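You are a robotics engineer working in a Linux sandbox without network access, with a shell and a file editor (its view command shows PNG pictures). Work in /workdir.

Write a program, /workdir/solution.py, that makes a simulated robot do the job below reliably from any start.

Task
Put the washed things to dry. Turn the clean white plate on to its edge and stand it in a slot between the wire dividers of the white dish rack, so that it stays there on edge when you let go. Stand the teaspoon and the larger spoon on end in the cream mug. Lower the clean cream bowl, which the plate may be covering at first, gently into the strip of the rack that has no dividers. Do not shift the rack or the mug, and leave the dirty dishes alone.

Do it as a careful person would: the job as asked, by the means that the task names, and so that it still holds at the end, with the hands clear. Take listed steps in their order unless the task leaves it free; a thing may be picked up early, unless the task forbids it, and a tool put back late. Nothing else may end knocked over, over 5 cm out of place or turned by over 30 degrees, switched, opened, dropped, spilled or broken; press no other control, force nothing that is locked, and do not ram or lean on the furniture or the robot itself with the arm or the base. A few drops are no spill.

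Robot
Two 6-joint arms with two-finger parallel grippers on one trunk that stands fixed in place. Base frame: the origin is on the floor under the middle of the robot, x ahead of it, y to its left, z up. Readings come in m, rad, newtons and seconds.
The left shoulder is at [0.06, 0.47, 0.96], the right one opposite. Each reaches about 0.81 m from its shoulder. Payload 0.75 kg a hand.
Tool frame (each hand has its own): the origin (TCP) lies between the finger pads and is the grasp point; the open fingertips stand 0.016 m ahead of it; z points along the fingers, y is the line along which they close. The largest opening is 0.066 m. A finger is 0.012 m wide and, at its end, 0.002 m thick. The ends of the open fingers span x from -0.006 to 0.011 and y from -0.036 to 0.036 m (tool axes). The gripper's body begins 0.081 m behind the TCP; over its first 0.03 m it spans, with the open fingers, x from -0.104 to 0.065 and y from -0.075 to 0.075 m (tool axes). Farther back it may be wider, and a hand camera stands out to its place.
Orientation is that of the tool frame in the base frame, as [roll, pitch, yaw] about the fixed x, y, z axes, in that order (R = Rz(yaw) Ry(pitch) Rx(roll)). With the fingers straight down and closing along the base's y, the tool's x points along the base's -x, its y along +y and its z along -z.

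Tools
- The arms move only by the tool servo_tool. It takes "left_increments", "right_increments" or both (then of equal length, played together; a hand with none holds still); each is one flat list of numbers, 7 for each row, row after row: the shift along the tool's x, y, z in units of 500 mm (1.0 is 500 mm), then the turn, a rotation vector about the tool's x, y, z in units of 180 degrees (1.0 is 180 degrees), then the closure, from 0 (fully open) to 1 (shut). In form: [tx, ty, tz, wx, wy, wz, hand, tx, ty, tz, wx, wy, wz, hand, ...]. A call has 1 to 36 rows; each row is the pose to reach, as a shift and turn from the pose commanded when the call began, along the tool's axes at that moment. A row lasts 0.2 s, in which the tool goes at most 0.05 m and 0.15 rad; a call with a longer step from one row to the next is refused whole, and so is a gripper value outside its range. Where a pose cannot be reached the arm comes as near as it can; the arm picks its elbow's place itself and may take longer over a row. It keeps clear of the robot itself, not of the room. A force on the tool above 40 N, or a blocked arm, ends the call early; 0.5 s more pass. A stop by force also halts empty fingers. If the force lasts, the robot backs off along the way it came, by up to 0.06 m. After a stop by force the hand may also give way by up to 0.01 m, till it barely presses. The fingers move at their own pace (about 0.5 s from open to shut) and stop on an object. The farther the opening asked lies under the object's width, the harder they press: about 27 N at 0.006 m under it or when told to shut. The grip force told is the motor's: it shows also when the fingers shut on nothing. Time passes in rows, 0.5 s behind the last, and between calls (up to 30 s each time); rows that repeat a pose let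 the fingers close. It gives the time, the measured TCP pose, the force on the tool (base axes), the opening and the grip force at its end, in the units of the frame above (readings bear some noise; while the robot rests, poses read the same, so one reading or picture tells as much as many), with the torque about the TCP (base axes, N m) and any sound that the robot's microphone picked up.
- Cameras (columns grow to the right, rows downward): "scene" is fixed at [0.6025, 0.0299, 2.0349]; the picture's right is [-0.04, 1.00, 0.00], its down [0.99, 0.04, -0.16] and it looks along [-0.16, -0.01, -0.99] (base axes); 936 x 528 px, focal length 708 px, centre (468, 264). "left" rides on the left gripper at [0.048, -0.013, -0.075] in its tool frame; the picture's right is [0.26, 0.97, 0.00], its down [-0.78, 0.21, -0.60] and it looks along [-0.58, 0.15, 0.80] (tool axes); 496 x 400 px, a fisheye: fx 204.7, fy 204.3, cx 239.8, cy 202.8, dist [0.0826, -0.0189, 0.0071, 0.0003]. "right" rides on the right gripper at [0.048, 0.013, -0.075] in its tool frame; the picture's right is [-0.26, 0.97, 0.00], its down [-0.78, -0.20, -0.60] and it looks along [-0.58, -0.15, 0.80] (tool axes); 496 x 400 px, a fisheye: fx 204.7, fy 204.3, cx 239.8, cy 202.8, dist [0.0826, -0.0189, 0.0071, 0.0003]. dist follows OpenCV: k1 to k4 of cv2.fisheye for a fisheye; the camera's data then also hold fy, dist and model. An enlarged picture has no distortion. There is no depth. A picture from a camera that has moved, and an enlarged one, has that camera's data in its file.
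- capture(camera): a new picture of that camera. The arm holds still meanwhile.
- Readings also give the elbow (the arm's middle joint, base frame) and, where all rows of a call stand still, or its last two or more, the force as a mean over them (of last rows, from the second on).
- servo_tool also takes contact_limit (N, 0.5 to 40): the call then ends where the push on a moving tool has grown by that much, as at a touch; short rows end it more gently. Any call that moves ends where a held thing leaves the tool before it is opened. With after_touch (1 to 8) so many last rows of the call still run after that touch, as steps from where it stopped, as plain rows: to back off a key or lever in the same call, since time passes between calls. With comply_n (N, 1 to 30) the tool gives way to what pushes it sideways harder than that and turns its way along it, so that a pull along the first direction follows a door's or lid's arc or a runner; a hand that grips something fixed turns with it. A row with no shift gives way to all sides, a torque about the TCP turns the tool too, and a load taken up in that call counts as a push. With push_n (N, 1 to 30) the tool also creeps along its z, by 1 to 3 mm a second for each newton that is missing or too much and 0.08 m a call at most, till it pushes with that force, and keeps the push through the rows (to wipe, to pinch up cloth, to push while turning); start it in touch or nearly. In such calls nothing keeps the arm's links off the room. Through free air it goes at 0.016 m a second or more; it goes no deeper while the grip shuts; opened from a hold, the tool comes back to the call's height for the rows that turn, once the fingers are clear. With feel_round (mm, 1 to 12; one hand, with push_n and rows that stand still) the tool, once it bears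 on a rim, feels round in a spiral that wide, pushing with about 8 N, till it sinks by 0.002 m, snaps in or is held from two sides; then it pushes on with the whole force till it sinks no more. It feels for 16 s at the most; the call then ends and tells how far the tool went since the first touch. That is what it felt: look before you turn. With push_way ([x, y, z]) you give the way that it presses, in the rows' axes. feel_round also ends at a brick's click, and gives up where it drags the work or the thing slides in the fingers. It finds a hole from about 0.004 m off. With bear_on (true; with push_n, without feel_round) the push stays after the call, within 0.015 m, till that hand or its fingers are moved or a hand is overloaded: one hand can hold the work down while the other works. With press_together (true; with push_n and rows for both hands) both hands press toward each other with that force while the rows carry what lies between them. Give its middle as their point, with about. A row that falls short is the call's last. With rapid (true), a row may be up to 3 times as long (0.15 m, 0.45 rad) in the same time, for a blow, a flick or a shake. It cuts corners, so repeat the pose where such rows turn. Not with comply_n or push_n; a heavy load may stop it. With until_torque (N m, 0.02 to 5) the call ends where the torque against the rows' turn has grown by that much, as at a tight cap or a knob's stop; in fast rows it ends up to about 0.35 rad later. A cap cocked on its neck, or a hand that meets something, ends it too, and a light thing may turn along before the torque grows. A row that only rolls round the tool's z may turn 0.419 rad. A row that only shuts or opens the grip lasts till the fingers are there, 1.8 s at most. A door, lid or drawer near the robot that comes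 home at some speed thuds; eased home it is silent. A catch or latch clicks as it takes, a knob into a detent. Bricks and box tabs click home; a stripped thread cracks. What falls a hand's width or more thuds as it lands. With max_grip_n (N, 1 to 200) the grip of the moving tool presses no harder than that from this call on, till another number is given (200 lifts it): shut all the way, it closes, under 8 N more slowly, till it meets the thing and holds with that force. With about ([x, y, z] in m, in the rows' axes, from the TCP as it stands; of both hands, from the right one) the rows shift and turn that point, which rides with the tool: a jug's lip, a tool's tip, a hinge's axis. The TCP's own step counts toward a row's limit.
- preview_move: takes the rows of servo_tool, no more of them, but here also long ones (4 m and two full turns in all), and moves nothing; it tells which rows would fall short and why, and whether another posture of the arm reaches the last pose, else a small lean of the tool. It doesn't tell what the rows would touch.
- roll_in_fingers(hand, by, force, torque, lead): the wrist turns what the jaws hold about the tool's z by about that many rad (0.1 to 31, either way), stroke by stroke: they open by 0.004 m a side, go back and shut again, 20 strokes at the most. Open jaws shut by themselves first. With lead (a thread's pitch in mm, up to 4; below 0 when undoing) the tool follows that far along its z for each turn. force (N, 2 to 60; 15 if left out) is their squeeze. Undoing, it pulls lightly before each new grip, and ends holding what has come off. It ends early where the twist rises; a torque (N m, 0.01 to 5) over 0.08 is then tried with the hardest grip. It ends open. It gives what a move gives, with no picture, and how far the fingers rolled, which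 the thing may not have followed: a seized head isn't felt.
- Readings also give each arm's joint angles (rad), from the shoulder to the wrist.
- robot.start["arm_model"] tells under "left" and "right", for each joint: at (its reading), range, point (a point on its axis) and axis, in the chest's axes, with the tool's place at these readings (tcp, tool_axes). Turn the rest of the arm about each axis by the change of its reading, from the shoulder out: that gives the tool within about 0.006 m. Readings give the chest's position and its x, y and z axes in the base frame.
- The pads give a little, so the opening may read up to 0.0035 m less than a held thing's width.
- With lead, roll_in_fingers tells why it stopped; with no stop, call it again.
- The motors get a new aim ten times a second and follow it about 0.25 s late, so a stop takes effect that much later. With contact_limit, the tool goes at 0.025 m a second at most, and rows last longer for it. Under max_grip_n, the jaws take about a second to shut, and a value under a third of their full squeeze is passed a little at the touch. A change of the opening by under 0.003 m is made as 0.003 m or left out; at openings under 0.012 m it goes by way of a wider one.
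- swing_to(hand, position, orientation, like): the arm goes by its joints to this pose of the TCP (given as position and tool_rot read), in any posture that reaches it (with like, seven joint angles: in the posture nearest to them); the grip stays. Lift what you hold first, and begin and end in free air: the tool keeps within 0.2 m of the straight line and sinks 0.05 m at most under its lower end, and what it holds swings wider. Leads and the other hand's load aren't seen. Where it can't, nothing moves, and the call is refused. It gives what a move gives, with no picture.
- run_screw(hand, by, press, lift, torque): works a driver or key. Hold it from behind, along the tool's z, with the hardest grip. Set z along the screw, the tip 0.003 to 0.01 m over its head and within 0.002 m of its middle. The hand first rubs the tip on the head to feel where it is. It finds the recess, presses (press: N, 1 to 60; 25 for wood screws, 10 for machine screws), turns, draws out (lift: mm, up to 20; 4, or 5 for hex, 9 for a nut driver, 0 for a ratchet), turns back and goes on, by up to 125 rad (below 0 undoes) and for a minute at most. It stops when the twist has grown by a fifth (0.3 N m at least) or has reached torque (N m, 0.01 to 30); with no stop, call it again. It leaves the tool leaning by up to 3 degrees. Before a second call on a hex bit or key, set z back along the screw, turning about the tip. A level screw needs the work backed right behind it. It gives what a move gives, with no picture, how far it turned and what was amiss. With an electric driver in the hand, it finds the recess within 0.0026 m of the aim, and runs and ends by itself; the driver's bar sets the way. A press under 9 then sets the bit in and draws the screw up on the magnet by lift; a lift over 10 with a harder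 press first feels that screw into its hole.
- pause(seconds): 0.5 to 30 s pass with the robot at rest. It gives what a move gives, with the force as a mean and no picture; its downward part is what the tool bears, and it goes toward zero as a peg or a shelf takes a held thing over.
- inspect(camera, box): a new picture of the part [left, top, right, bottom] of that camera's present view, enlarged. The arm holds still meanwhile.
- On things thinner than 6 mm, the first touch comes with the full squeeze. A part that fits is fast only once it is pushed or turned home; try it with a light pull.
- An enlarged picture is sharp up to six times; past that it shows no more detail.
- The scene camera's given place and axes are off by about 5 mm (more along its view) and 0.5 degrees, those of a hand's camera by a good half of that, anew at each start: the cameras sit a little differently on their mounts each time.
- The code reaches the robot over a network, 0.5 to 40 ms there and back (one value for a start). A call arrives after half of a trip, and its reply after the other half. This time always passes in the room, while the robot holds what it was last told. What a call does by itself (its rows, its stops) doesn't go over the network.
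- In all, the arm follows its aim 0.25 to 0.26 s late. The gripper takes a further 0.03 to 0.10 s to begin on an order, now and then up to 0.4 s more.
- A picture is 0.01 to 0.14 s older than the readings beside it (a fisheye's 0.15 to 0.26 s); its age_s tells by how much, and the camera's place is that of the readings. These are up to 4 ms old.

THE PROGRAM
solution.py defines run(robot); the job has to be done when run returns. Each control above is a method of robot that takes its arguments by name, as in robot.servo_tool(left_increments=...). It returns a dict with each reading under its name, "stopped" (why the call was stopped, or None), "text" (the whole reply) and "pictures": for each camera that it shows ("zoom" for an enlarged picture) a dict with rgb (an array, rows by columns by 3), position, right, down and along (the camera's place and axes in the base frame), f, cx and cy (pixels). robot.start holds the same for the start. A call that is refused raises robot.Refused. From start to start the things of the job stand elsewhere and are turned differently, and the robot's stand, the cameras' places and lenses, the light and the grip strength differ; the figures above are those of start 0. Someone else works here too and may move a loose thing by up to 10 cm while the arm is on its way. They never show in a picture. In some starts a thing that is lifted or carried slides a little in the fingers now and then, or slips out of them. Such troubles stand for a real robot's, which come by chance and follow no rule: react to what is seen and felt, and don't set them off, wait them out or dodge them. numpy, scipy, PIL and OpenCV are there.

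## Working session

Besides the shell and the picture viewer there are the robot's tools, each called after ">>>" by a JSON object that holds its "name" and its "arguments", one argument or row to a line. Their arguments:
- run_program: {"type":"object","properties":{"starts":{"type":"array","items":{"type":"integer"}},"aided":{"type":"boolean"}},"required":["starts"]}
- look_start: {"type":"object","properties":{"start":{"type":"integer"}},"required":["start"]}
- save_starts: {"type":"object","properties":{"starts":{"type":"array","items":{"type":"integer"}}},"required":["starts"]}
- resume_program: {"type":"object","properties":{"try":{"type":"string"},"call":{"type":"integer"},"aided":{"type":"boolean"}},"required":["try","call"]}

Start 0 reads:
time: 0.0
left_position: [0.3004, 0.4707, 1.1582]
left_tool_rot: [3.14, -0.007, -3.14]
left_wrist_force: [-0.3, -0.5, -0.5]
left_wrist_torque: [-0.04, 0.0, -0.01]
left_gripper_width: 0.0661
left_finger_force: 0.2
left_joint angles: [-0.002, -0.335, 0.0, 1.585, -0.002, 1.901, -0.002]
left_elbow: [0.0171, 0.4698, 1.263]
right_position: [0.3001, -0.4701, 1.1585]
right_tool_rot: [3.142, -0.005, -3.14]
right_wrist_force: [0.0, -0.2, -0.5]
right_wrist_torque: [-0.02, -0.03, -0.06]
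right_gripper_width: 0.0661
right_finger_force: 0.0
right_joint angles: [0.0, -0.337, 0.0, 1.585, 0.0, 1.901, -0.003]
right_elbow: [0.017, -0.4701, 1.2629]
chest position: [0.0001, 0.0, 0.9599]
chest axes: [[1.0, 0.0, 0.0], [0.0, 1.0, 0.0], [0.0, 0.0, 1.0]]
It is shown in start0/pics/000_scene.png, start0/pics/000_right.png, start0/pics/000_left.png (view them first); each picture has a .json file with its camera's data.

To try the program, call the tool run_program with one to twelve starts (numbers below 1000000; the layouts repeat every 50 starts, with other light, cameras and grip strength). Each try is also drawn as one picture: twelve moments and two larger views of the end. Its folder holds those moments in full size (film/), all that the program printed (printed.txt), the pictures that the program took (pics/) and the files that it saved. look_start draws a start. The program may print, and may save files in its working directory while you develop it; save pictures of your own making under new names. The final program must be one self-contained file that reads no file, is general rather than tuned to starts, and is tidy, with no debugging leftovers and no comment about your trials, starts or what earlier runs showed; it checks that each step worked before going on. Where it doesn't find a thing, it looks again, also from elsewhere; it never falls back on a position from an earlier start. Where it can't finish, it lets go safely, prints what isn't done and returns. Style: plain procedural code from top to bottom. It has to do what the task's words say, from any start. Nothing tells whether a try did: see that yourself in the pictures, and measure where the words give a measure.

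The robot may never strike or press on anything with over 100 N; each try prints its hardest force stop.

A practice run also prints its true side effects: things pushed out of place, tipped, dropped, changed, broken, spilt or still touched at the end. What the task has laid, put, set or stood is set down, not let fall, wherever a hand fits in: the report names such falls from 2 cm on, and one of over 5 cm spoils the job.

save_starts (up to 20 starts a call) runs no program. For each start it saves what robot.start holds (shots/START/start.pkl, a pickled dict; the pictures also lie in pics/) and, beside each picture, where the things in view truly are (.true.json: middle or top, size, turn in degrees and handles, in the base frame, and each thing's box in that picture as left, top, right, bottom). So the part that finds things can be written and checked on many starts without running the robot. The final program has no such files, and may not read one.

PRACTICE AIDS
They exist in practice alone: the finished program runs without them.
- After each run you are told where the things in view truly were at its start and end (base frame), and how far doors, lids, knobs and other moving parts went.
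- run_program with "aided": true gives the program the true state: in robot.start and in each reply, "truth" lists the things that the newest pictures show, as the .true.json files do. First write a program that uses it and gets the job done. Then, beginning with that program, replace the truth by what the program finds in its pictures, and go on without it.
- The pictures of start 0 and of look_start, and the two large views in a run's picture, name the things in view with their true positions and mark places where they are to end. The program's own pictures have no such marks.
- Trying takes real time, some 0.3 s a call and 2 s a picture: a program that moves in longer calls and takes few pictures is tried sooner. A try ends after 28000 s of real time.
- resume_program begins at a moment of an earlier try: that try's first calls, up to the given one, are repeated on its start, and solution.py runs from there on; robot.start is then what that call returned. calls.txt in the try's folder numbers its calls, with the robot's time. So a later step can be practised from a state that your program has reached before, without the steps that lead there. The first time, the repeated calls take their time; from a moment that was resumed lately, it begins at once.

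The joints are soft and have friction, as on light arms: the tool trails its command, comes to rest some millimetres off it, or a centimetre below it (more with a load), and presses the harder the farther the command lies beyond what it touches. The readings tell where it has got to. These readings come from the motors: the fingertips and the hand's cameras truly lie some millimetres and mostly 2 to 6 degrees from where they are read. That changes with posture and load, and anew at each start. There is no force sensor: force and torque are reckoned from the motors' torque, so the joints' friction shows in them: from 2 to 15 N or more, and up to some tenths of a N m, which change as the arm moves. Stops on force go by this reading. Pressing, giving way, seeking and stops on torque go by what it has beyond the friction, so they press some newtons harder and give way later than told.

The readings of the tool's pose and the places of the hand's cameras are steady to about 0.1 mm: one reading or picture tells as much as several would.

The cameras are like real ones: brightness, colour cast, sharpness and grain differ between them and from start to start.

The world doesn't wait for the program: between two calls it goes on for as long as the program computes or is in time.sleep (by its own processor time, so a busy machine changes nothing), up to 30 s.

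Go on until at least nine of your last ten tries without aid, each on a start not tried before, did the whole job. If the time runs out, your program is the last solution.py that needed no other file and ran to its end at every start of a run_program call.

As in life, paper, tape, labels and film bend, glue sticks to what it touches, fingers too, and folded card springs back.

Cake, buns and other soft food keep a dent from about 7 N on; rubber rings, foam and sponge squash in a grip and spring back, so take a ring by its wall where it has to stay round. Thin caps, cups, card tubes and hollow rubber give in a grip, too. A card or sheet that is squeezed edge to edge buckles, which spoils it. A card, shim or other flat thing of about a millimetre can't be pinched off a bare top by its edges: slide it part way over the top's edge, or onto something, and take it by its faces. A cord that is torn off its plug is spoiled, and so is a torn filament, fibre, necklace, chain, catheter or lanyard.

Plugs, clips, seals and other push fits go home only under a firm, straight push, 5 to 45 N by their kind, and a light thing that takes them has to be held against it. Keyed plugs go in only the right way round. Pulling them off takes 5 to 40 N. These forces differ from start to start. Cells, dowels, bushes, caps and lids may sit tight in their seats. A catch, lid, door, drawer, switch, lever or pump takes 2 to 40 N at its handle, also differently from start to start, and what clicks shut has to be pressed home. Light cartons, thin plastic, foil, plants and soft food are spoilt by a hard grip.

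```bash
cd /workdir; ls -laR . | head -50; cat start0/pics/*.json; nproc; free -g; python3 -c "import sys; print(sys.version)"; pip list 2>/dev/null
```

```text
.:
total 16
drwxr-xr-x  4 agent agent 4096 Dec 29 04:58 .
drwxr-xr-x 22 root  root  4096 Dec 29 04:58 ..
drwxr-xr-x  2 agent agent 4096 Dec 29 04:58 pics
drwxr-xr-x  3 agent agent 4096 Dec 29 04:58 start0

./pics:
total 8
drwxr-xr-x 2 agent agent 4096 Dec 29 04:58 .
drwxr-xr-x 4 agent agent 4096 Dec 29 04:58 ..

./start0:
total 12
drwxr-xr-x 3 agent agent 4096 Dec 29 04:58 .
drwxr-xr-x 4 agent agent 4096 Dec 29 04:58 ..
drwxr-xr-x 2 agent agent 4096 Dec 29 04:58 pics

./start0/pics:
total 1356
drwxr-xr-x 2 agent agent   4096 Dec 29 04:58 .
drwxr-xr-x 3 agent agent   4096 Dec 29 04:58 ..
-rw-r--r-- 1 agent agent    274 Jan  1  1970 000_left.json
-rw-r--r-- 1 agent agent 266511 Jan  1  1970 000_left.png
-rw-r--r-- 1 agent agent    277 Jan  1  1970 000_right.json
-rw-r--r-- 1 agent agent 334608 Jan  1  1970 000_right.png
-rw-r--r-- 1 agent agent    198 Jan  1  1970 000_scene.json
-rw-r--r-- 1 agent agent 760101 Jan  1  1970 000_scene.png
{"position": [0.2531, 0.4582, 1.2328], "right": [-0.2574, 0.9663, 0.0038], "down": [0.7797, 0.2053, 0.5916], "along": [0.5708, 0.1552, -0.8063], "f": 204.7, "cx": 239.8, "cy": 202.8, "fy": 204.3, "dist": [0.0826, -0.0189, 0.0071, 0.0003], "model": "fisheye", "age_s": 0.229}{"position": [0.2526, -0.4568, 1.2333], "right": [0.2535, 0.9673, -0.0015], "down": [0.7793, -0.2034, 0.5927], "along": [0.5731, -0.1513, -0.8054], "f": 204.7, "cx": 239.8, "cy": 202.8, "fy": 204.3, "dist": [0.0826, -0.0189, 0.0071, 0.0003], "model": "fisheye", "age_s": 0.178}{"position": [0.6025, 0.0299, 2.0349], "right": [-0.0367, 0.9993, 0.0], "down": [0.9864, 0.0362, -0.1603], "along": [-0.1602, -0.0059, -0.9871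], "f": 708.2, "cx": 468.0, "cy": 264.0, "age_s": 0.046}2
               total        used        free      shared  buff/cache   available
Mem:               3           0           3           0           0           3
Swap:              0           0           0
3.13.15 (main, Aug  5 2026, 12:25:43) [GCC 15.3.0]
```

View /workdir/start0/pics/000_scene.png

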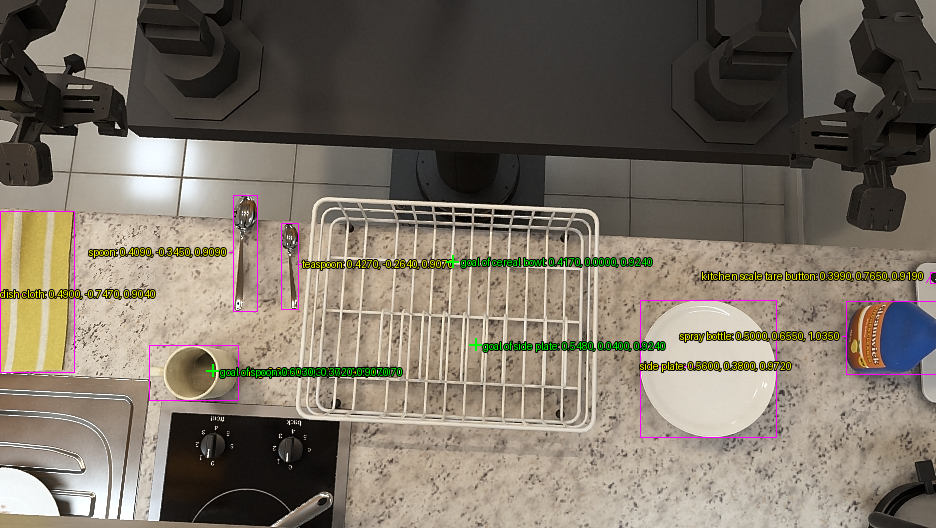

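View /workdir/start0/pics/000_right.png

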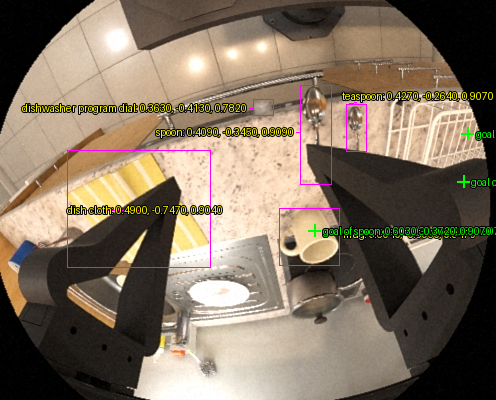

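View /workdir/start0/pics/000_left.png

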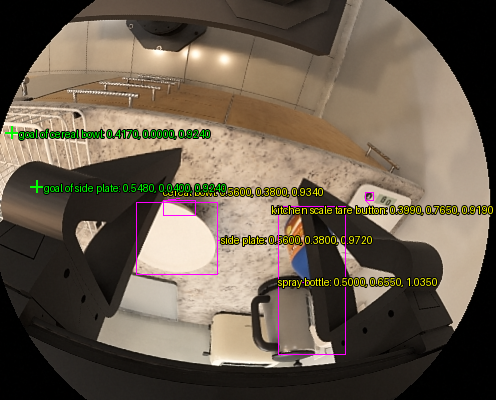

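>>> {"name": "save_starts", "arguments": {
  "starts": [0,1,2,3,4,5,6,7,8,9,10,11,12,13,14,15,16,17,18,19]
}}

```text
shots/0: start.pkl, pics/000_scene.true.json, pics/000_right.true.json, pics/000_left.true.json
shots/1: start.pkl, pics/000_scene.true.json, pics/000_right.true.json, pics/000_left.true.json
shots/2: start.pkl, pics/000_scene.true.json, pics/000_right.true.json, pics/000_left.true.json
shots/3: start.pkl, pics/000_scene.true.json, pics/000_right.true.json, pics/000_left.true.json
shots/4: start.pkl, pics/000_scene.true.json, pics/000_right.true.json, pics/000_left.true.json
shots/5: start.pkl, pics/000_scene.true.json, pics/000_right.true.json, pics/000_left.true.json
shots/6: start.pkl, pics/000_scene.true.json, pics/000_right.true.json, pics/000_left.true.json
shots/7: start.pkl, pics/000_scene.true.json, pics/000_right.true.json, pics/000_left.true.json
shots/8: start.pkl, pics/000_scene.true.json, pics/000_right.true.json, pics/000_left.true.json
shots/9: start.pkl, pics/000_scene.true.json, pics/000_right.true.json, pics/000_left.true.json
shots/10: start.pkl, pics/000_scene.true.json, pics/000_right.true.json, pics/000_left.true.json
shots/11: start.pkl, pics/000_scene.true.json, pics/000_right.true.json, pics/000_left.true.json
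shots/12: start.pkl, pics/000_scene.true.json, pics/000_right.true.json, pics/000_left.true.json
shots/13: start.pkl, pics/000_scene.true.json, pics/000_right.true.json, pics/000_left.true.json
shots/14: start.pkl, pics/000_scene.true.json, pics/000_right.true.json, pics/000_left.true.json
shots/15: start.pkl, pics/000_scene.true.json, pics/000_right.true.json, pics/000_left.true.json
shots/16: start.pkl, pics/000_scene.true.json, pics/000_right.true.json, pics/000_left.true.json
shots/17: start.pkl, pics/000_scene.true.json, pics/000_right.true.json, pics/000_left.true.json
shots/18: start.pkl, pics/000_scene.true.json, pics/000_right.true.json, pics/000_left.true.json
shots/19: start.pkl, pics/000_scene.true.json, pics/000_right.true.json, pics/000_left.true.json
```

```bash
cd /workdir; python3 -c "
import numpy, scipy, PIL, cv2
print(numpy.__version__, scipy.__version__, PIL.__version__, cv2.__version__)
import pkgutil
print([m.name for m in pkgutil.iter_modules() if not m.name.startswith('_')])
"; which gcc g++ cc
```

```text
2.3.5 1.16.1 12.3.0 4.12.0
['cv2', 'robot_link', 'abc', 'antigravity', 'argparse', 'ast', 'asyncio', 'base64', 'bdb', 'bisect', 'bz2', 'cProfile', 'calendar', 'cmd', 'code', 'codecs', 'codeop', 'collections', 'colorsys', 'compileall', 'concurrent', 'configparser', 'contextlib', 'contextvars', 'copy', 'copyreg', 'csv', 'ctypes', 'curses', 'dataclasses', 'datetime', 'dbm', 'decimal', 'difflib', 'dis', 'doctest', 'email', 'encodings', 'ensurepip', 'enum', 'filecmp', 'fileinput', 'fnmatch', 'fractions', 'ftplib', 'functools', 'genericpath', 'getopt', 'getpass', 'gettext', 'glob', 'graphlib', 'gzip', 'hashlib', 'heapq', 'hmac', 'html', 'http', 'idlelib', 'imaplib', 'importlib', 'inspect', 'io', 'ipaddress', 'json', 'keyword', 'linecache', 'locale',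 'logging', 'lzma', 'mailbox', 'mimetypes', 'modulefinder', 'multiprocessing', 'netrc', 'ntpath', 'nturl2path', 'numbers', 'opcode', 'operator', 'optparse', 'os', 'pathlib', 'pdb', 'pickle', 'pickletools', 'pkgutil', 'platform', 'plistlib', 'poplib', 'posixpath', 'pprint', 'profile', 'pstats', 'pty', 'py_compile', 'pyclbr', 'pydoc', 'pydoc_data', 'queue', 'quopri', 'random', 're', 'reprlib', 'rlcompleter', 'runpy', 'sched', 'secrets', 'selectors', 'shelve', 'shlex', 'shutil', 'signal', 'site', 'smtplib', 'socket', 'socketserver', 'sqlite3', 'sre_compile', 'sre_constants', 'sre_parse', 'ssl', 'stat', 'statistics', 'string', 'stringprep', 'struct', 'subprocess', 'symtable', 'sysconfig', 'tabnanny', 'tarfile', 'tempfile', 'test', 'textwrap', 'this', 'threading', 'timeit', 'tkinter', 'token', 'tokenize', 'tomllib', 'trace', 'traceback', 'tracemalloc', 'tty', 'turtle', 'turtledemo', 'types', 'typing', 'unittest', 'urllib', 'uuid', 'venv', 'warnings', 'wave', 'weakref', 'webbrowser', 'wsgiref', 'xml', 'xmlrpc', 'zipapp', 'zipfile', 'zipimport', 'zoneinfo', 'array', 'binascii', 'cmath', 'fcntl', 'grp', 'math', 'mmap', 'pyexpat', 'readline', 'resource', 'select', 'syslog', 'termios', 'unicodedata', 'xxlimited', 'xxlimited_35', 'xxsubtype', 'zlib', 'OpenGL', 'PIL', 'absl', 'etils', 'fsspec', 'glfw', 'importlib_resources', 'mujoco', 'numpy', 'scipy', 'typing_extensions', 'zipp']
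which: no gcc in (/usr/local/sbin:/usr/local/bin:/usr/sbin:/usr/bin:/sbin:/bin)
which: no g++ in (/usr/local/sbin:/usr/local/bin:/usr/sbin:/usr/bin:/sbin:/bin)
which: no cc in (/usr/local/sbin:/usr/local/bin:/usr/sbin:/usr/bin:/sbin:/bin)
```

```bash
cd /workdir; ls -R shots/0; cat shots/0/pics/000_scene.true.json; echo; python3 -c "
import pickle
d=pickle.load(open('shots/0/start.pkl','rb'))
for k,v in d.items():
    if k=='pictures':
        for c,p in v.items():
            print(c,{a:(b.shape if hasattr(b,'shape') else b) for a,b in p.items()})
    else: print(k,':',v)
"
```

```text
shots/0:
pics
start.pkl

shots/0/pics:
000_left.json
000_left.png
000_left.true.json
000_right.json
000_right.png
000_right.true.json
000_scene.json
000_scene.png
000_scene.true.json
{"time_s": 0.0, "things": [{"name": "side plate", "centre": [0.56, 0.38, 0.972], "size": [0.2, 0.197, 0.02], "yaw": -90.0, "tilt": 0, "foot_top_z": [0.962, 0.982], "box": [640, 300, 776, 437]}, {"name": "dish rack", "top": [0.548, 0.04, 0.924], "size": [0.27, 0.096], "yaw": -90.0}, {"name": "teaspoon", "centre": [0.427, -0.264, 0.907], "size": [0.14, 0.029, 0.014], "yaw": -172.0, "tilt": 0, "foot_top_z": [0.9, 0.914], "handles": [[0.446, -0.261, 0.907]], "box": [281, 223, 298, 309]}, {"name": "drying mug", "top": [0.603, -0.372, 0.907], "size": [0.051, 0.051], "yaw": -88.0}, {"name": "spoon", "centre": [0.409, -0.345, 0.909], "size": [0.189, 0.039, 0.018], "yaw": -180.0, "tilt": 0, "foot_top_z": [0.9, 0.918], "handles": [[0.435, -0.345, 0.908]], "box": [233, 195, 257, 311]}, {"name": "cereal bowl", "centre": [0.56, 0.38, 0.934], "size": [0.15, 0.148, 0.068], "yaw": -90.0, "tilt": 0, "foot_top_z": [0.9, 0.968]}, {"name": "dish rack", "top": [0.417, 0.0, 0.924], "size": [0.38, 0.134], "yaw": -90.0}, {"name":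 "spray bottle", "centre": [0.5, 0.655, 1.035], "size": [0.111, 0.058, 0.27], "yaw": -10.0, "tilt": 0, "foot_top_z": [0.9, 1.17], "box": [846, 301, 936, 374]}, {"name": "mug", "centre": [0.604, -0.39, 0.947], "size": [0.116, 0.078, 0.095], "yaw": -88.0, "tilt": 0, "foot_top_z": [0.9, 0.995], "handles": [[0.605, -0.443, 0.955]], "box": [149, 345, 238, 400]}, {"name": "dishwasher program dial", "centre": [0.363, -0.413, 0.782], "handles": [[0.36, -0.413, 0.782]], "moves": "turns", "axis": [1.0, 0.0, 0.0], "pivot": [0.374, -0.413, 0.782], "now": 0.0, "shut_open": [0.0, 240.0]}, {"name": "kitchen scale tare button", "centre": [0.399, 0.765, 0.919], "handles": [[0.399, 0.765, 0.921]], "moves": "slides", "axis": [0.0, 0.0, -1.0], "now": -0.0, "shut_open": [0.0, 0.002], "box": [930, 272, 936, 283]}, {"name": "dish cloth", "centre": [0.49, -0.747, 0.904], "corners": [[0.626, -0.867, 0.905], [0.609, -0.611, 0.903], [0.353, -0.63, 0.903], [0.367, -0.881, 0.904]], "top_z": 0.916, "own_corners": [[0.353, -0.63, 0.903], [0.367, -0.881, 0.904], [0.626, -0.867, 0.905], [0.609, -0.611, 0.903]], "lies_open": 1.0, "box": [0, 211, 74, 372]}]}
stopped : None
text : time: 0.0
left_position: [0.3004, 0.4707, 1.1582]
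left_tool_rot: [3.14, -0.007, -3.14]
left_wrist_force: [-0.3, -0.5, -0.5]
left_wrist_torque: [-0.04, 0.0, -0.01]
left_gripper_width: 0.0661
left_finger_force: 0.2
left_joint angles: [-0.002, -0.335, 0.0, 1.585, -0.002, 1.901, -0.002]
left_elbow: [0.0171, 0.4698, 1.263]
right_position: [0.3001, -0.4701, 1.1585]
right_tool_rot: [3.142, -0.005, -3.14]
right_wrist_force: [0.0, -0.2, -0.5]
right_wrist_torque: [-0.02, -0.03, -0.06]
right_gripper_width: 0.0661
right_finger_force: 0.0
right_joint angles: [0.0, -0.337, 0.0, 1.585, 0.0, 1.901, -0.003]
right_elbow: [0.017, -0.4701, 1.2629]
chest position: [0.0001, 0.0, 0.9599]
chest axes: [[1.0, 0.0, 0.0], [0.0, 1.0, 0.0], [0.0, 0.0, 1.0]]
time : 0.0
left_position : [0.3004, 0.4707, 1.1582]
left_tool_rot : [3.14, -0.007, -3.14]
left_wrist_force : [-0.3, -0.5, -0.5]
left_wrist_torque : [-0.04, 0.0, -0.01]
left_gripper_width : 0.0661
left_finger_force : 0.2
left_joint angles : [-0.002, -0.335, 0.0, 1.585, -0.002, 1.901, -0.002]
left_elbow : [0.0171, 0.4698, 1.263]
right_position : [0.3001, -0.4701, 1.1585]
right_tool_rot : [3.142, -0.005, -3.14]
right_wrist_force : [0.0, -0.2, -0.5]
right_wrist_torque : [-0.02, -0.03, -0.06]
right_gripper_width : 0.0661
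right_finger_force : 0.0
right_joint angles : [0.0, -0.337, 0.0, 1.585, 0.0, 1.901, -0.003]
right_elbow : [0.017, -0.4701, 1.2629]
chest position : [0.0001, 0.0, 0.9599]
chest axes : [[1.0, 0.0, 0.0], [0.0, 1.0, 0.0], [0.0, 0.0, 1.0]]
scene {'position': (3,), 'right': (3,), 'down': (3,), 'along': (3,), 'f': 708.2, 'cx': 468.0, 'cy': 264.0, 'age_s': 0.046, 'rgb': (528, 936, 3)}
right {'position': (3,), 'right': (3,), 'down': (3,), 'along': (3,), 'f': 204.7, 'cx': 239.8, 'cy': 202.8, 'fy': 204.3, 'dist': (4,), 'model': 'fisheye', 'age_s': 0.178, 'rgb': (400, 496, 3)}
left {'position': (3,), 'right': (3,), 'down': (3,), 'along': (3,), 'f': 204.7, 'cx': 239.8, 'cy': 202.8, 'fy': 204.3, 'dist': (4,), 'model': 'fisheye', 'age_s': 0.229, 'rgb': (400, 496, 3)}
arm_model : {'left': {'at': [-0.0014, -0.33563, 0.0, 1.58441, -0.00122, 1.90119, -0.00122], 'range': [[-3.05433, 3.05433], [-1.81514, 1.22173], [0.0, 0.0], [0.03491, 3.10669], [-3.05433, 3.05433], [-1.8326, 2.19911], [-3.05433, 3.05433]], 'point': [[0.06, 0.47, -0.048], [0.06, 0.47, 0.0], [0.06, 0.47, 0.0], [0.0174, 0.4699, 0.3029], [0.2072, 0.4702, 0.3662], [0.302, 0.4703, 0.3978], [0.3011, 0.4705, 0.2931]], 'axis': [[0.0, 0.0, -1.0], [-0.0014, 1.0, 0.0], [0.0, 0.0, 0.0], [-0.0014, 1.0, 0.0], [-0.9486, -0.0014, -0.3165], [-0.0018, 1.0, 0.0011], [0.0085, -0.0011, 1.0]], 'slides': [False, False, False, False, False, False, False], 'tcp': [0.3004, 0.4706, 0.1981], 'tool_axes': [[-1.0, -0.0013, 0.0077], [-0.0013, 1.0, 0.0011], [-0.0077, 0.0011, -1.0]]}, 'right': {'at': [0.00035, -0.33685, 0.0, 1.58441, -0.00087, 1.90014, -0.00332], 'range': [[-3.05433, 3.05433], [-1.81514, 1.22173], [0.0, 0.0], [0.03491, 3.10669], [-3.05433, 3.05433], [-1.8326, 2.19911], [-3.05433, 3.05433]], 'point': [[0.06, -0.47, -0.0481], [0.06, -0.47, 0.0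], [0.06, -0.47, 0.0], [0.0171, -0.47, 0.3028], [0.2067, -0.47, 0.3663], [0.3015, -0.4699, 0.3981], [0.3009, -0.47, 0.2933]], 'axis': [[0.0, 0.0, 1.0], [-0.0003, 1.0, 0.0], [0.0, 0.0, 0.0], [-0.0003, 1.0, 0.0], [0.9482, 0.0003, 0.3175], [0.0, 1.0, -0.0008], [-0.0063, -0.0008, -1.0]], 'slides': [False, False, False, False, False, False, False], 'tcp': [0.3003, -0.4701, 0.1983], 'tool_axes': [[-1.0, -0.0026, 0.0055], [-0.0026, 1.0, -0.0008], [-0.0055, -0.0008, -1.0]]}}
```

>>> {"name": "save_starts", "arguments": {
  "starts": [20,21,22,23,24,25,26,27,28,29,30,31,32,33,34,35,36,37,38,39]
}}

```text
shots/20: start.pkl, pics/000_scene.true.json, pics/000_right.true.json, pics/000_left.true.json
shots/21: start.pkl, pics/000_scene.true.json, pics/000_right.true.json, pics/000_left.true.json
shots/22: start.pkl, pics/000_scene.true.json, pics/000_right.true.json, pics/000_left.true.json
shots/23: start.pkl, pics/000_scene.true.json, pics/000_right.true.json, pics/000_left.true.json
shots/24: start.pkl, pics/000_scene.true.json, pics/000_right.true.json, pics/000_left.true.json
shots/25: start.pkl, pics/000_scene.true.json, pics/000_right.true.json, pics/000_left.true.json
shots/26: start.pkl, pics/000_scene.true.json, pics/000_right.true.json, pics/000_left.true.json
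shots/27: start.pkl, pics/000_scene.true.json, pics/000_right.true.json, pics/000_left.true.json
shots/28: start.pkl, pics/000_scene.true.json, pics/000_right.true.json, pics/000_left.true.json
shots/29: start.pkl, pics/000_scene.true.json, pics/000_right.true.json, pics/000_left.true.json
shots/30: start.pkl, pics/000_scene.true.json, pics/000_right.true.json, pics/000_left.true.json
shots/31: start.pkl, pics/000_scene.true.json, pics/000_right.true.json, pics/000_left.true.json
shots/32: start.pkl, pics/000_scene.true.json, pics/000_right.true.json, pics/000_left.true.json
shots/33: start.pkl, pics/000_scene.true.json, pics/000_right.true.json, pics/000_left.true.json
shots/34: start.pkl, pics/000_scene.true.json, pics/000_right.true.json, pics/000_left.true.json
shots/35: start.pkl, pics/000_scene.true.json, pics/000_right.true.json, pics/000_left.true.json
shots/36: start.pkl, pics/000_scene.true.json, pics/000_right.true.json, pics/000_left.true.json
shots/37: start.pkl, pics/000_scene.true.json, pics/000_right.true.json, pics/000_left.true.json
shots/38: start.pkl, pics/000_scene.true.json, pics/000_right.true.json, pics/000_left.true.json
shots/39: start.pkl, pics/000_scene.true.json, pics/000_right.true.json, pics/000_left.true.json
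```

```bash
cd /workdir; mkdir -p dev view; cat > dev/mont.py <<'E'
import sys, numpy as np, cv2
def mont(files,out,cols=2,scale=1.0,labels=None):
    ims=[]
    for i,f in enumerate(files):
        im=cv2.imread(f) if isinstance(f,str) else f.copy()
        if scale!=1: im=cv2.resize(im,None,fx=scale,fy=scale,interpolation=cv2.INTER_AREA if scale<1 else cv2.INTER_CUBIC)
        if labels is not None: cv2.putText(im,str(labels[i]),(5,20),0,0.6,(0,0,255),2)
        ims.append(im)
    h=max(i.shape[0] for i in ims); w=max(i.shape[1] for i in ims)
    rows=(len(ims)+cols-1)//cols
    M=np.zeros((rows*h,cols*w,3),np.uint8)
    for k,im in enumerate(ims):
        r,c=divmod(k,cols); M[r*h:r*h+im.shape[0],c*w:c*w+im.shape[1]]=im
    cv2.imwrite(out,M)
E
python3 -c "
import sys; sys.path.insert(0,'dev')
from mont import mont
for b in range(5):
    s=list(range(b*8,b*8+8))
    mont([f'shots/{i}/pics/000_scene.png' for i in s],f'view/m{b}.png',2,0.9,s)
"
python3 - <<'E'
import json
for i in range(40):
    T={}
    for c in ['scene','left','right']:
        for t in json.load(open(f'/workdir/shots/{i}/pics/000_{c}.true.json'))['things']:
            T[(t['name'],tuple(t.get('size',[])))]=t
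    print('---',i, json.load(open(f'/workdir/shots/{i}/pics/000_scene.json'))['position'])
    for (n,s),t in sorted(T.items()):
        if n in('side plate','dish rack','teaspoon','spoon','cereal bowl','mug'):
            print('  ',n,t.get('centre',t.get('top')),t.get('size'),t.get('yaw'),t.get('foot_top_z',''))
    print('   others:',[n for (n,s) in T if n not in('side plate','dish rack','teaspoon','spoon','cereal bowl','mug','drying mug')])
    if i>7: break
E
```

```text
--- 0 [0.6025, 0.0299, 2.0349]
   cereal bowl [0.56, 0.38, 0.934] [0.15, 0.148, 0.068] -90.0 [0.9, 0.968]
   dish rack [0.548, 0.04, 0.924] [0.27, 0.096] -90.0 
   dish rack [0.417, 0.0, 0.924] [0.38, 0.134] -90.0 
   mug [0.604, -0.39, 0.947] [0.116, 0.078, 0.095] -88.0 [0.9, 0.995]
   side plate [0.56, 0.38, 0.972] [0.2, 0.197, 0.02] -90.0 [0.962, 0.982]
   spoon [0.409, -0.345, 0.909] [0.189, 0.039, 0.018] -180.0 [0.9, 0.918]
   teaspoon [0.427, -0.264, 0.907] [0.14, 0.029, 0.014] -172.0 [0.9, 0.914]
   others: ['spray bottle', 'dishwasher program dial', 'kitchen scale tare button', 'dish cloth']
--- 1 [0.5002, -0.7257, 1.6399]
   cereal bowl [0.46, 0.38, 0.934] [0.15, 0.148, 0.068] -90.0 [0.9, 0.968]
   dish rack [0.485, -0.015, 0.924] [0.38, 0.134] 85.0 
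   mug [0.48, -0.318, 0.947] [0.116, 0.078, 0.095] -90.0 [0.9, 0.995]
   side plate [0.46, 0.38, 0.972] [0.2, 0.197, 0.02] -90.0 [0.962, 0.982]
   spoon [0.309, -0.345, 0.909] [0.189, 0.039, 0.018] -180.0 [0.9, 0.918]
   teaspoon [0.37, -0.32, 0.907] [0.14, 0.029, 0.014] -180.0 [0.9, 0.914]
   others: ['spray bottle trigger', 'spray bottle', 'kitchen scale tare button', 'dish cloth', 'front ring knob', 'kitchen scale', 'kettle switch']
--- 2 [0.1563, -0.8782, 2.0295]
   cereal bowl [0.46, 0.38, 0.934] [0.15, 0.148, 0.068] -90.0 [0.9, 0.968]
   dish rack [0.448, 0.04, 0.924] [0.27, 0.096] -90.0 
   dish rack [0.317, 0.0, 0.924] [0.38, 0.134] -90.0 
   mug [0.48, -0.318, 0.947] [0.116, 0.078, 0.095] -90.0 [0.9, 0.995]
   side plate [0.46, 0.38, 0.972] [0.2, 0.197, 0.02] -90.0 [0.962, 0.982]
   spoon [0.309, -0.345, 0.909] [0.189, 0.039, 0.018] -180.0 [0.9, 0.918]
   teaspoon [0.322, -0.436, 0.907] [0.14, 0.029, 0.014] -151.0 [0.9, 0.914]
   others: ['spray bottle trigger', 'spray bottle', 'kitchen scale tare button', 'dishwasher program dial', 'dish cloth', 'front ring knob', 'kitchen scale', 'kettle switch']
--- 3 [0.0381, 0.1027, 1.9575]
   dish rack [0.448, -0.01, 0.924] [0.27, 0.096] -90.0 
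   dish rack [0.317, -0.05, 0.924] [0.38, 0.134] -90.0 
   mug [0.507, -0.391, 0.947] [0.116, 0.078, 0.095] 88.0 [0.9, 0.995]
   side plate [0.46, 0.33, 0.972] [0.2, 0.197, 0.02] -90.0 [0.962, 0.982]
   spoon [0.309, -0.395, 0.909] [0.189, 0.039, 0.018] -180.0 [0.9, 0.918]
   teaspoon [0.325, -0.309, 0.907] [0.14, 0.029, 0.014] -15.0 [0.9, 0.914]
   others: ['spray bottle trigger', 'spray bottle', 'kitchen scale tare button', 'dishwasher program dial', 'kitchen scale', 'front ring knob', 'kettle switch', 'dish cloth', 'back ring knob']
--- 4 [0.925, -0.7203, 1.3222]
   cereal bowl [0.46, 0.43, 0.934] [0.15, 0.148, 0.068] -90.0 [0.9, 0.968]
   dish rack [0.448, 0.09, 0.924] [0.27, 0.096] -90.0 
   dish rack [0.317, 0.05, 0.924] [0.38, 0.134] -90.0 
   dish rack [0.4, 0.05, 0.963] [0.42, 0.32, 0.125] -90.0 [0.9, 1.025]
   mug [0.491, -0.293, 0.947] [0.116, 0.078, 0.095] -175.0 [0.9, 0.995]
   side plate [0.46, 0.43, 0.972] [0.2, 0.197, 0.02] -90.0 [0.962, 0.982]
   spoon [0.309, -0.295, 0.909] [0.189, 0.039, 0.018] -180.0 [0.9, 0.918]
   teaspoon [0.339, -0.353, 0.907] [0.14, 0.029, 0.014] -4.0 [0.9, 0.914]
   others: ['dish cloth', 'front ring knob']
--- 5 [-0.2026, -0.9058, 1.7937]
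   cereal bowl [0.46, 0.43, 0.934] [0.15, 0.148, 0.068] -90.0 [0.9, 0.968]
   dish rack [0.448, 0.09, 0.924] [0.27, 0.096] -90.0 
   dish rack [0.317, 0.05, 0.924] [0.38, 0.134] -90.0 
   dish rack [0.4, 0.05, 0.963] [0.42, 0.32, 0.125] -90.0 [0.9, 1.025]
   mug [0.48, -0.268, 0.947] [0.116, 0.078, 0.095] -90.0 [0.9, 0.995]
   side plate [0.46, 0.43, 0.972] [0.2, 0.197, 0.02] -90.0 [0.962, 0.982]
   spoon [0.309, -0.295, 0.909] [0.189, 0.039, 0.018] -180.0 [0.9, 0.918]
   teaspoon [0.395, -0.385, 0.907] [0.14, 0.029, 0.014] 169.0 [0.9, 0.914]
   others: ['dish cloth', 'dishwasher program dial', 'dishwasher power button']
--- 6 [0.0885, 0.0235, 1.9848]
   dish rack [0.395, -0.035, 0.924] [0.27, 0.096] 91.0 
   dish rack [0.525, 0.007, 0.924] [0.38, 0.134] 91.0 
   mug [0.526, -0.393, 0.947] [0.116, 0.078, 0.095] -80.0 [0.9, 0.995]
   side plate [0.51, 0.38, 0.972] [0.2, 0.197, 0.02] -90.0 [0.962, 0.982]
   spoon [0.359, -0.345, 0.909] [0.189, 0.039, 0.018] -180.0 [0.9, 0.918]
   teaspoon [0.375, -0.436, 0.907] [0.14, 0.029, 0.014] 174.0 [0.9, 0.914]
   others: ['spray bottle trigger', 'spray bottle', 'dishwasher program dial', 'kitchen scale tare button', 'dish cloth', 'kitchen scale']
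--- 7 [0.6504, -0.1631, 1.9846]
   dish rack [0.448, 0.09, 0.924] [0.27, 0.096] -90.0 
   dish rack [0.317, 0.05, 0.924] [0.38, 0.134] -90.0 
   dish rack [0.4, 0.05, 0.963] [0.42, 0.32, 0.125] -90.0 [0.9, 1.025]
   mug [0.45, -0.387, 0.947] [0.116, 0.078, 0.095] 170.0 [0.9, 0.995]
   side plate [0.46, 0.43, 0.972] [0.2, 0.197, 0.02] -90.0 [0.962, 0.982]
   spoon [0.309, -0.295, 0.909] [0.189, 0.039, 0.018] -180.0 [0.9, 0.918]
   teaspoon [0.37, -0.27, 0.907] [0.14, 0.029, 0.014] -180.0 [0.9, 0.914]
   others: ['dish cloth']
--- 8 [0.6268, -1.1847, 2.2735]
   cereal bowl [0.51, 0.38, 0.934] [0.15, 0.148, 0.068] -90.0 [0.9, 0.968]
   dish rack [0.498, 0.04, 0.924] [0.27, 0.096] -90.0 
   dish rack [0.367, 0.0, 0.924] [0.38, 0.134] -90.0 
   mug [0.554, -0.316, 0.947] [0.116, 0.078, 0.095] -77.0 [0.9, 0.995]
   side plate [0.51, 0.38, 0.972] [0.2, 0.197, 0.02] -90.0 [0.962, 0.982]
   spoon [0.359, -0.345, 0.909] [0.189, 0.039, 0.018] -180.0 [0.9, 0.918]
   teaspoon [0.42, -0.32, 0.907] [0.14, 0.029, 0.014] -180.0 [0.9, 0.914]
   others: ['spray bottle trigger', 'spray bottle', 'dishwasher program dial', 'kitchen scale tare button', 'dish cloth', 'kitchen scale']
```

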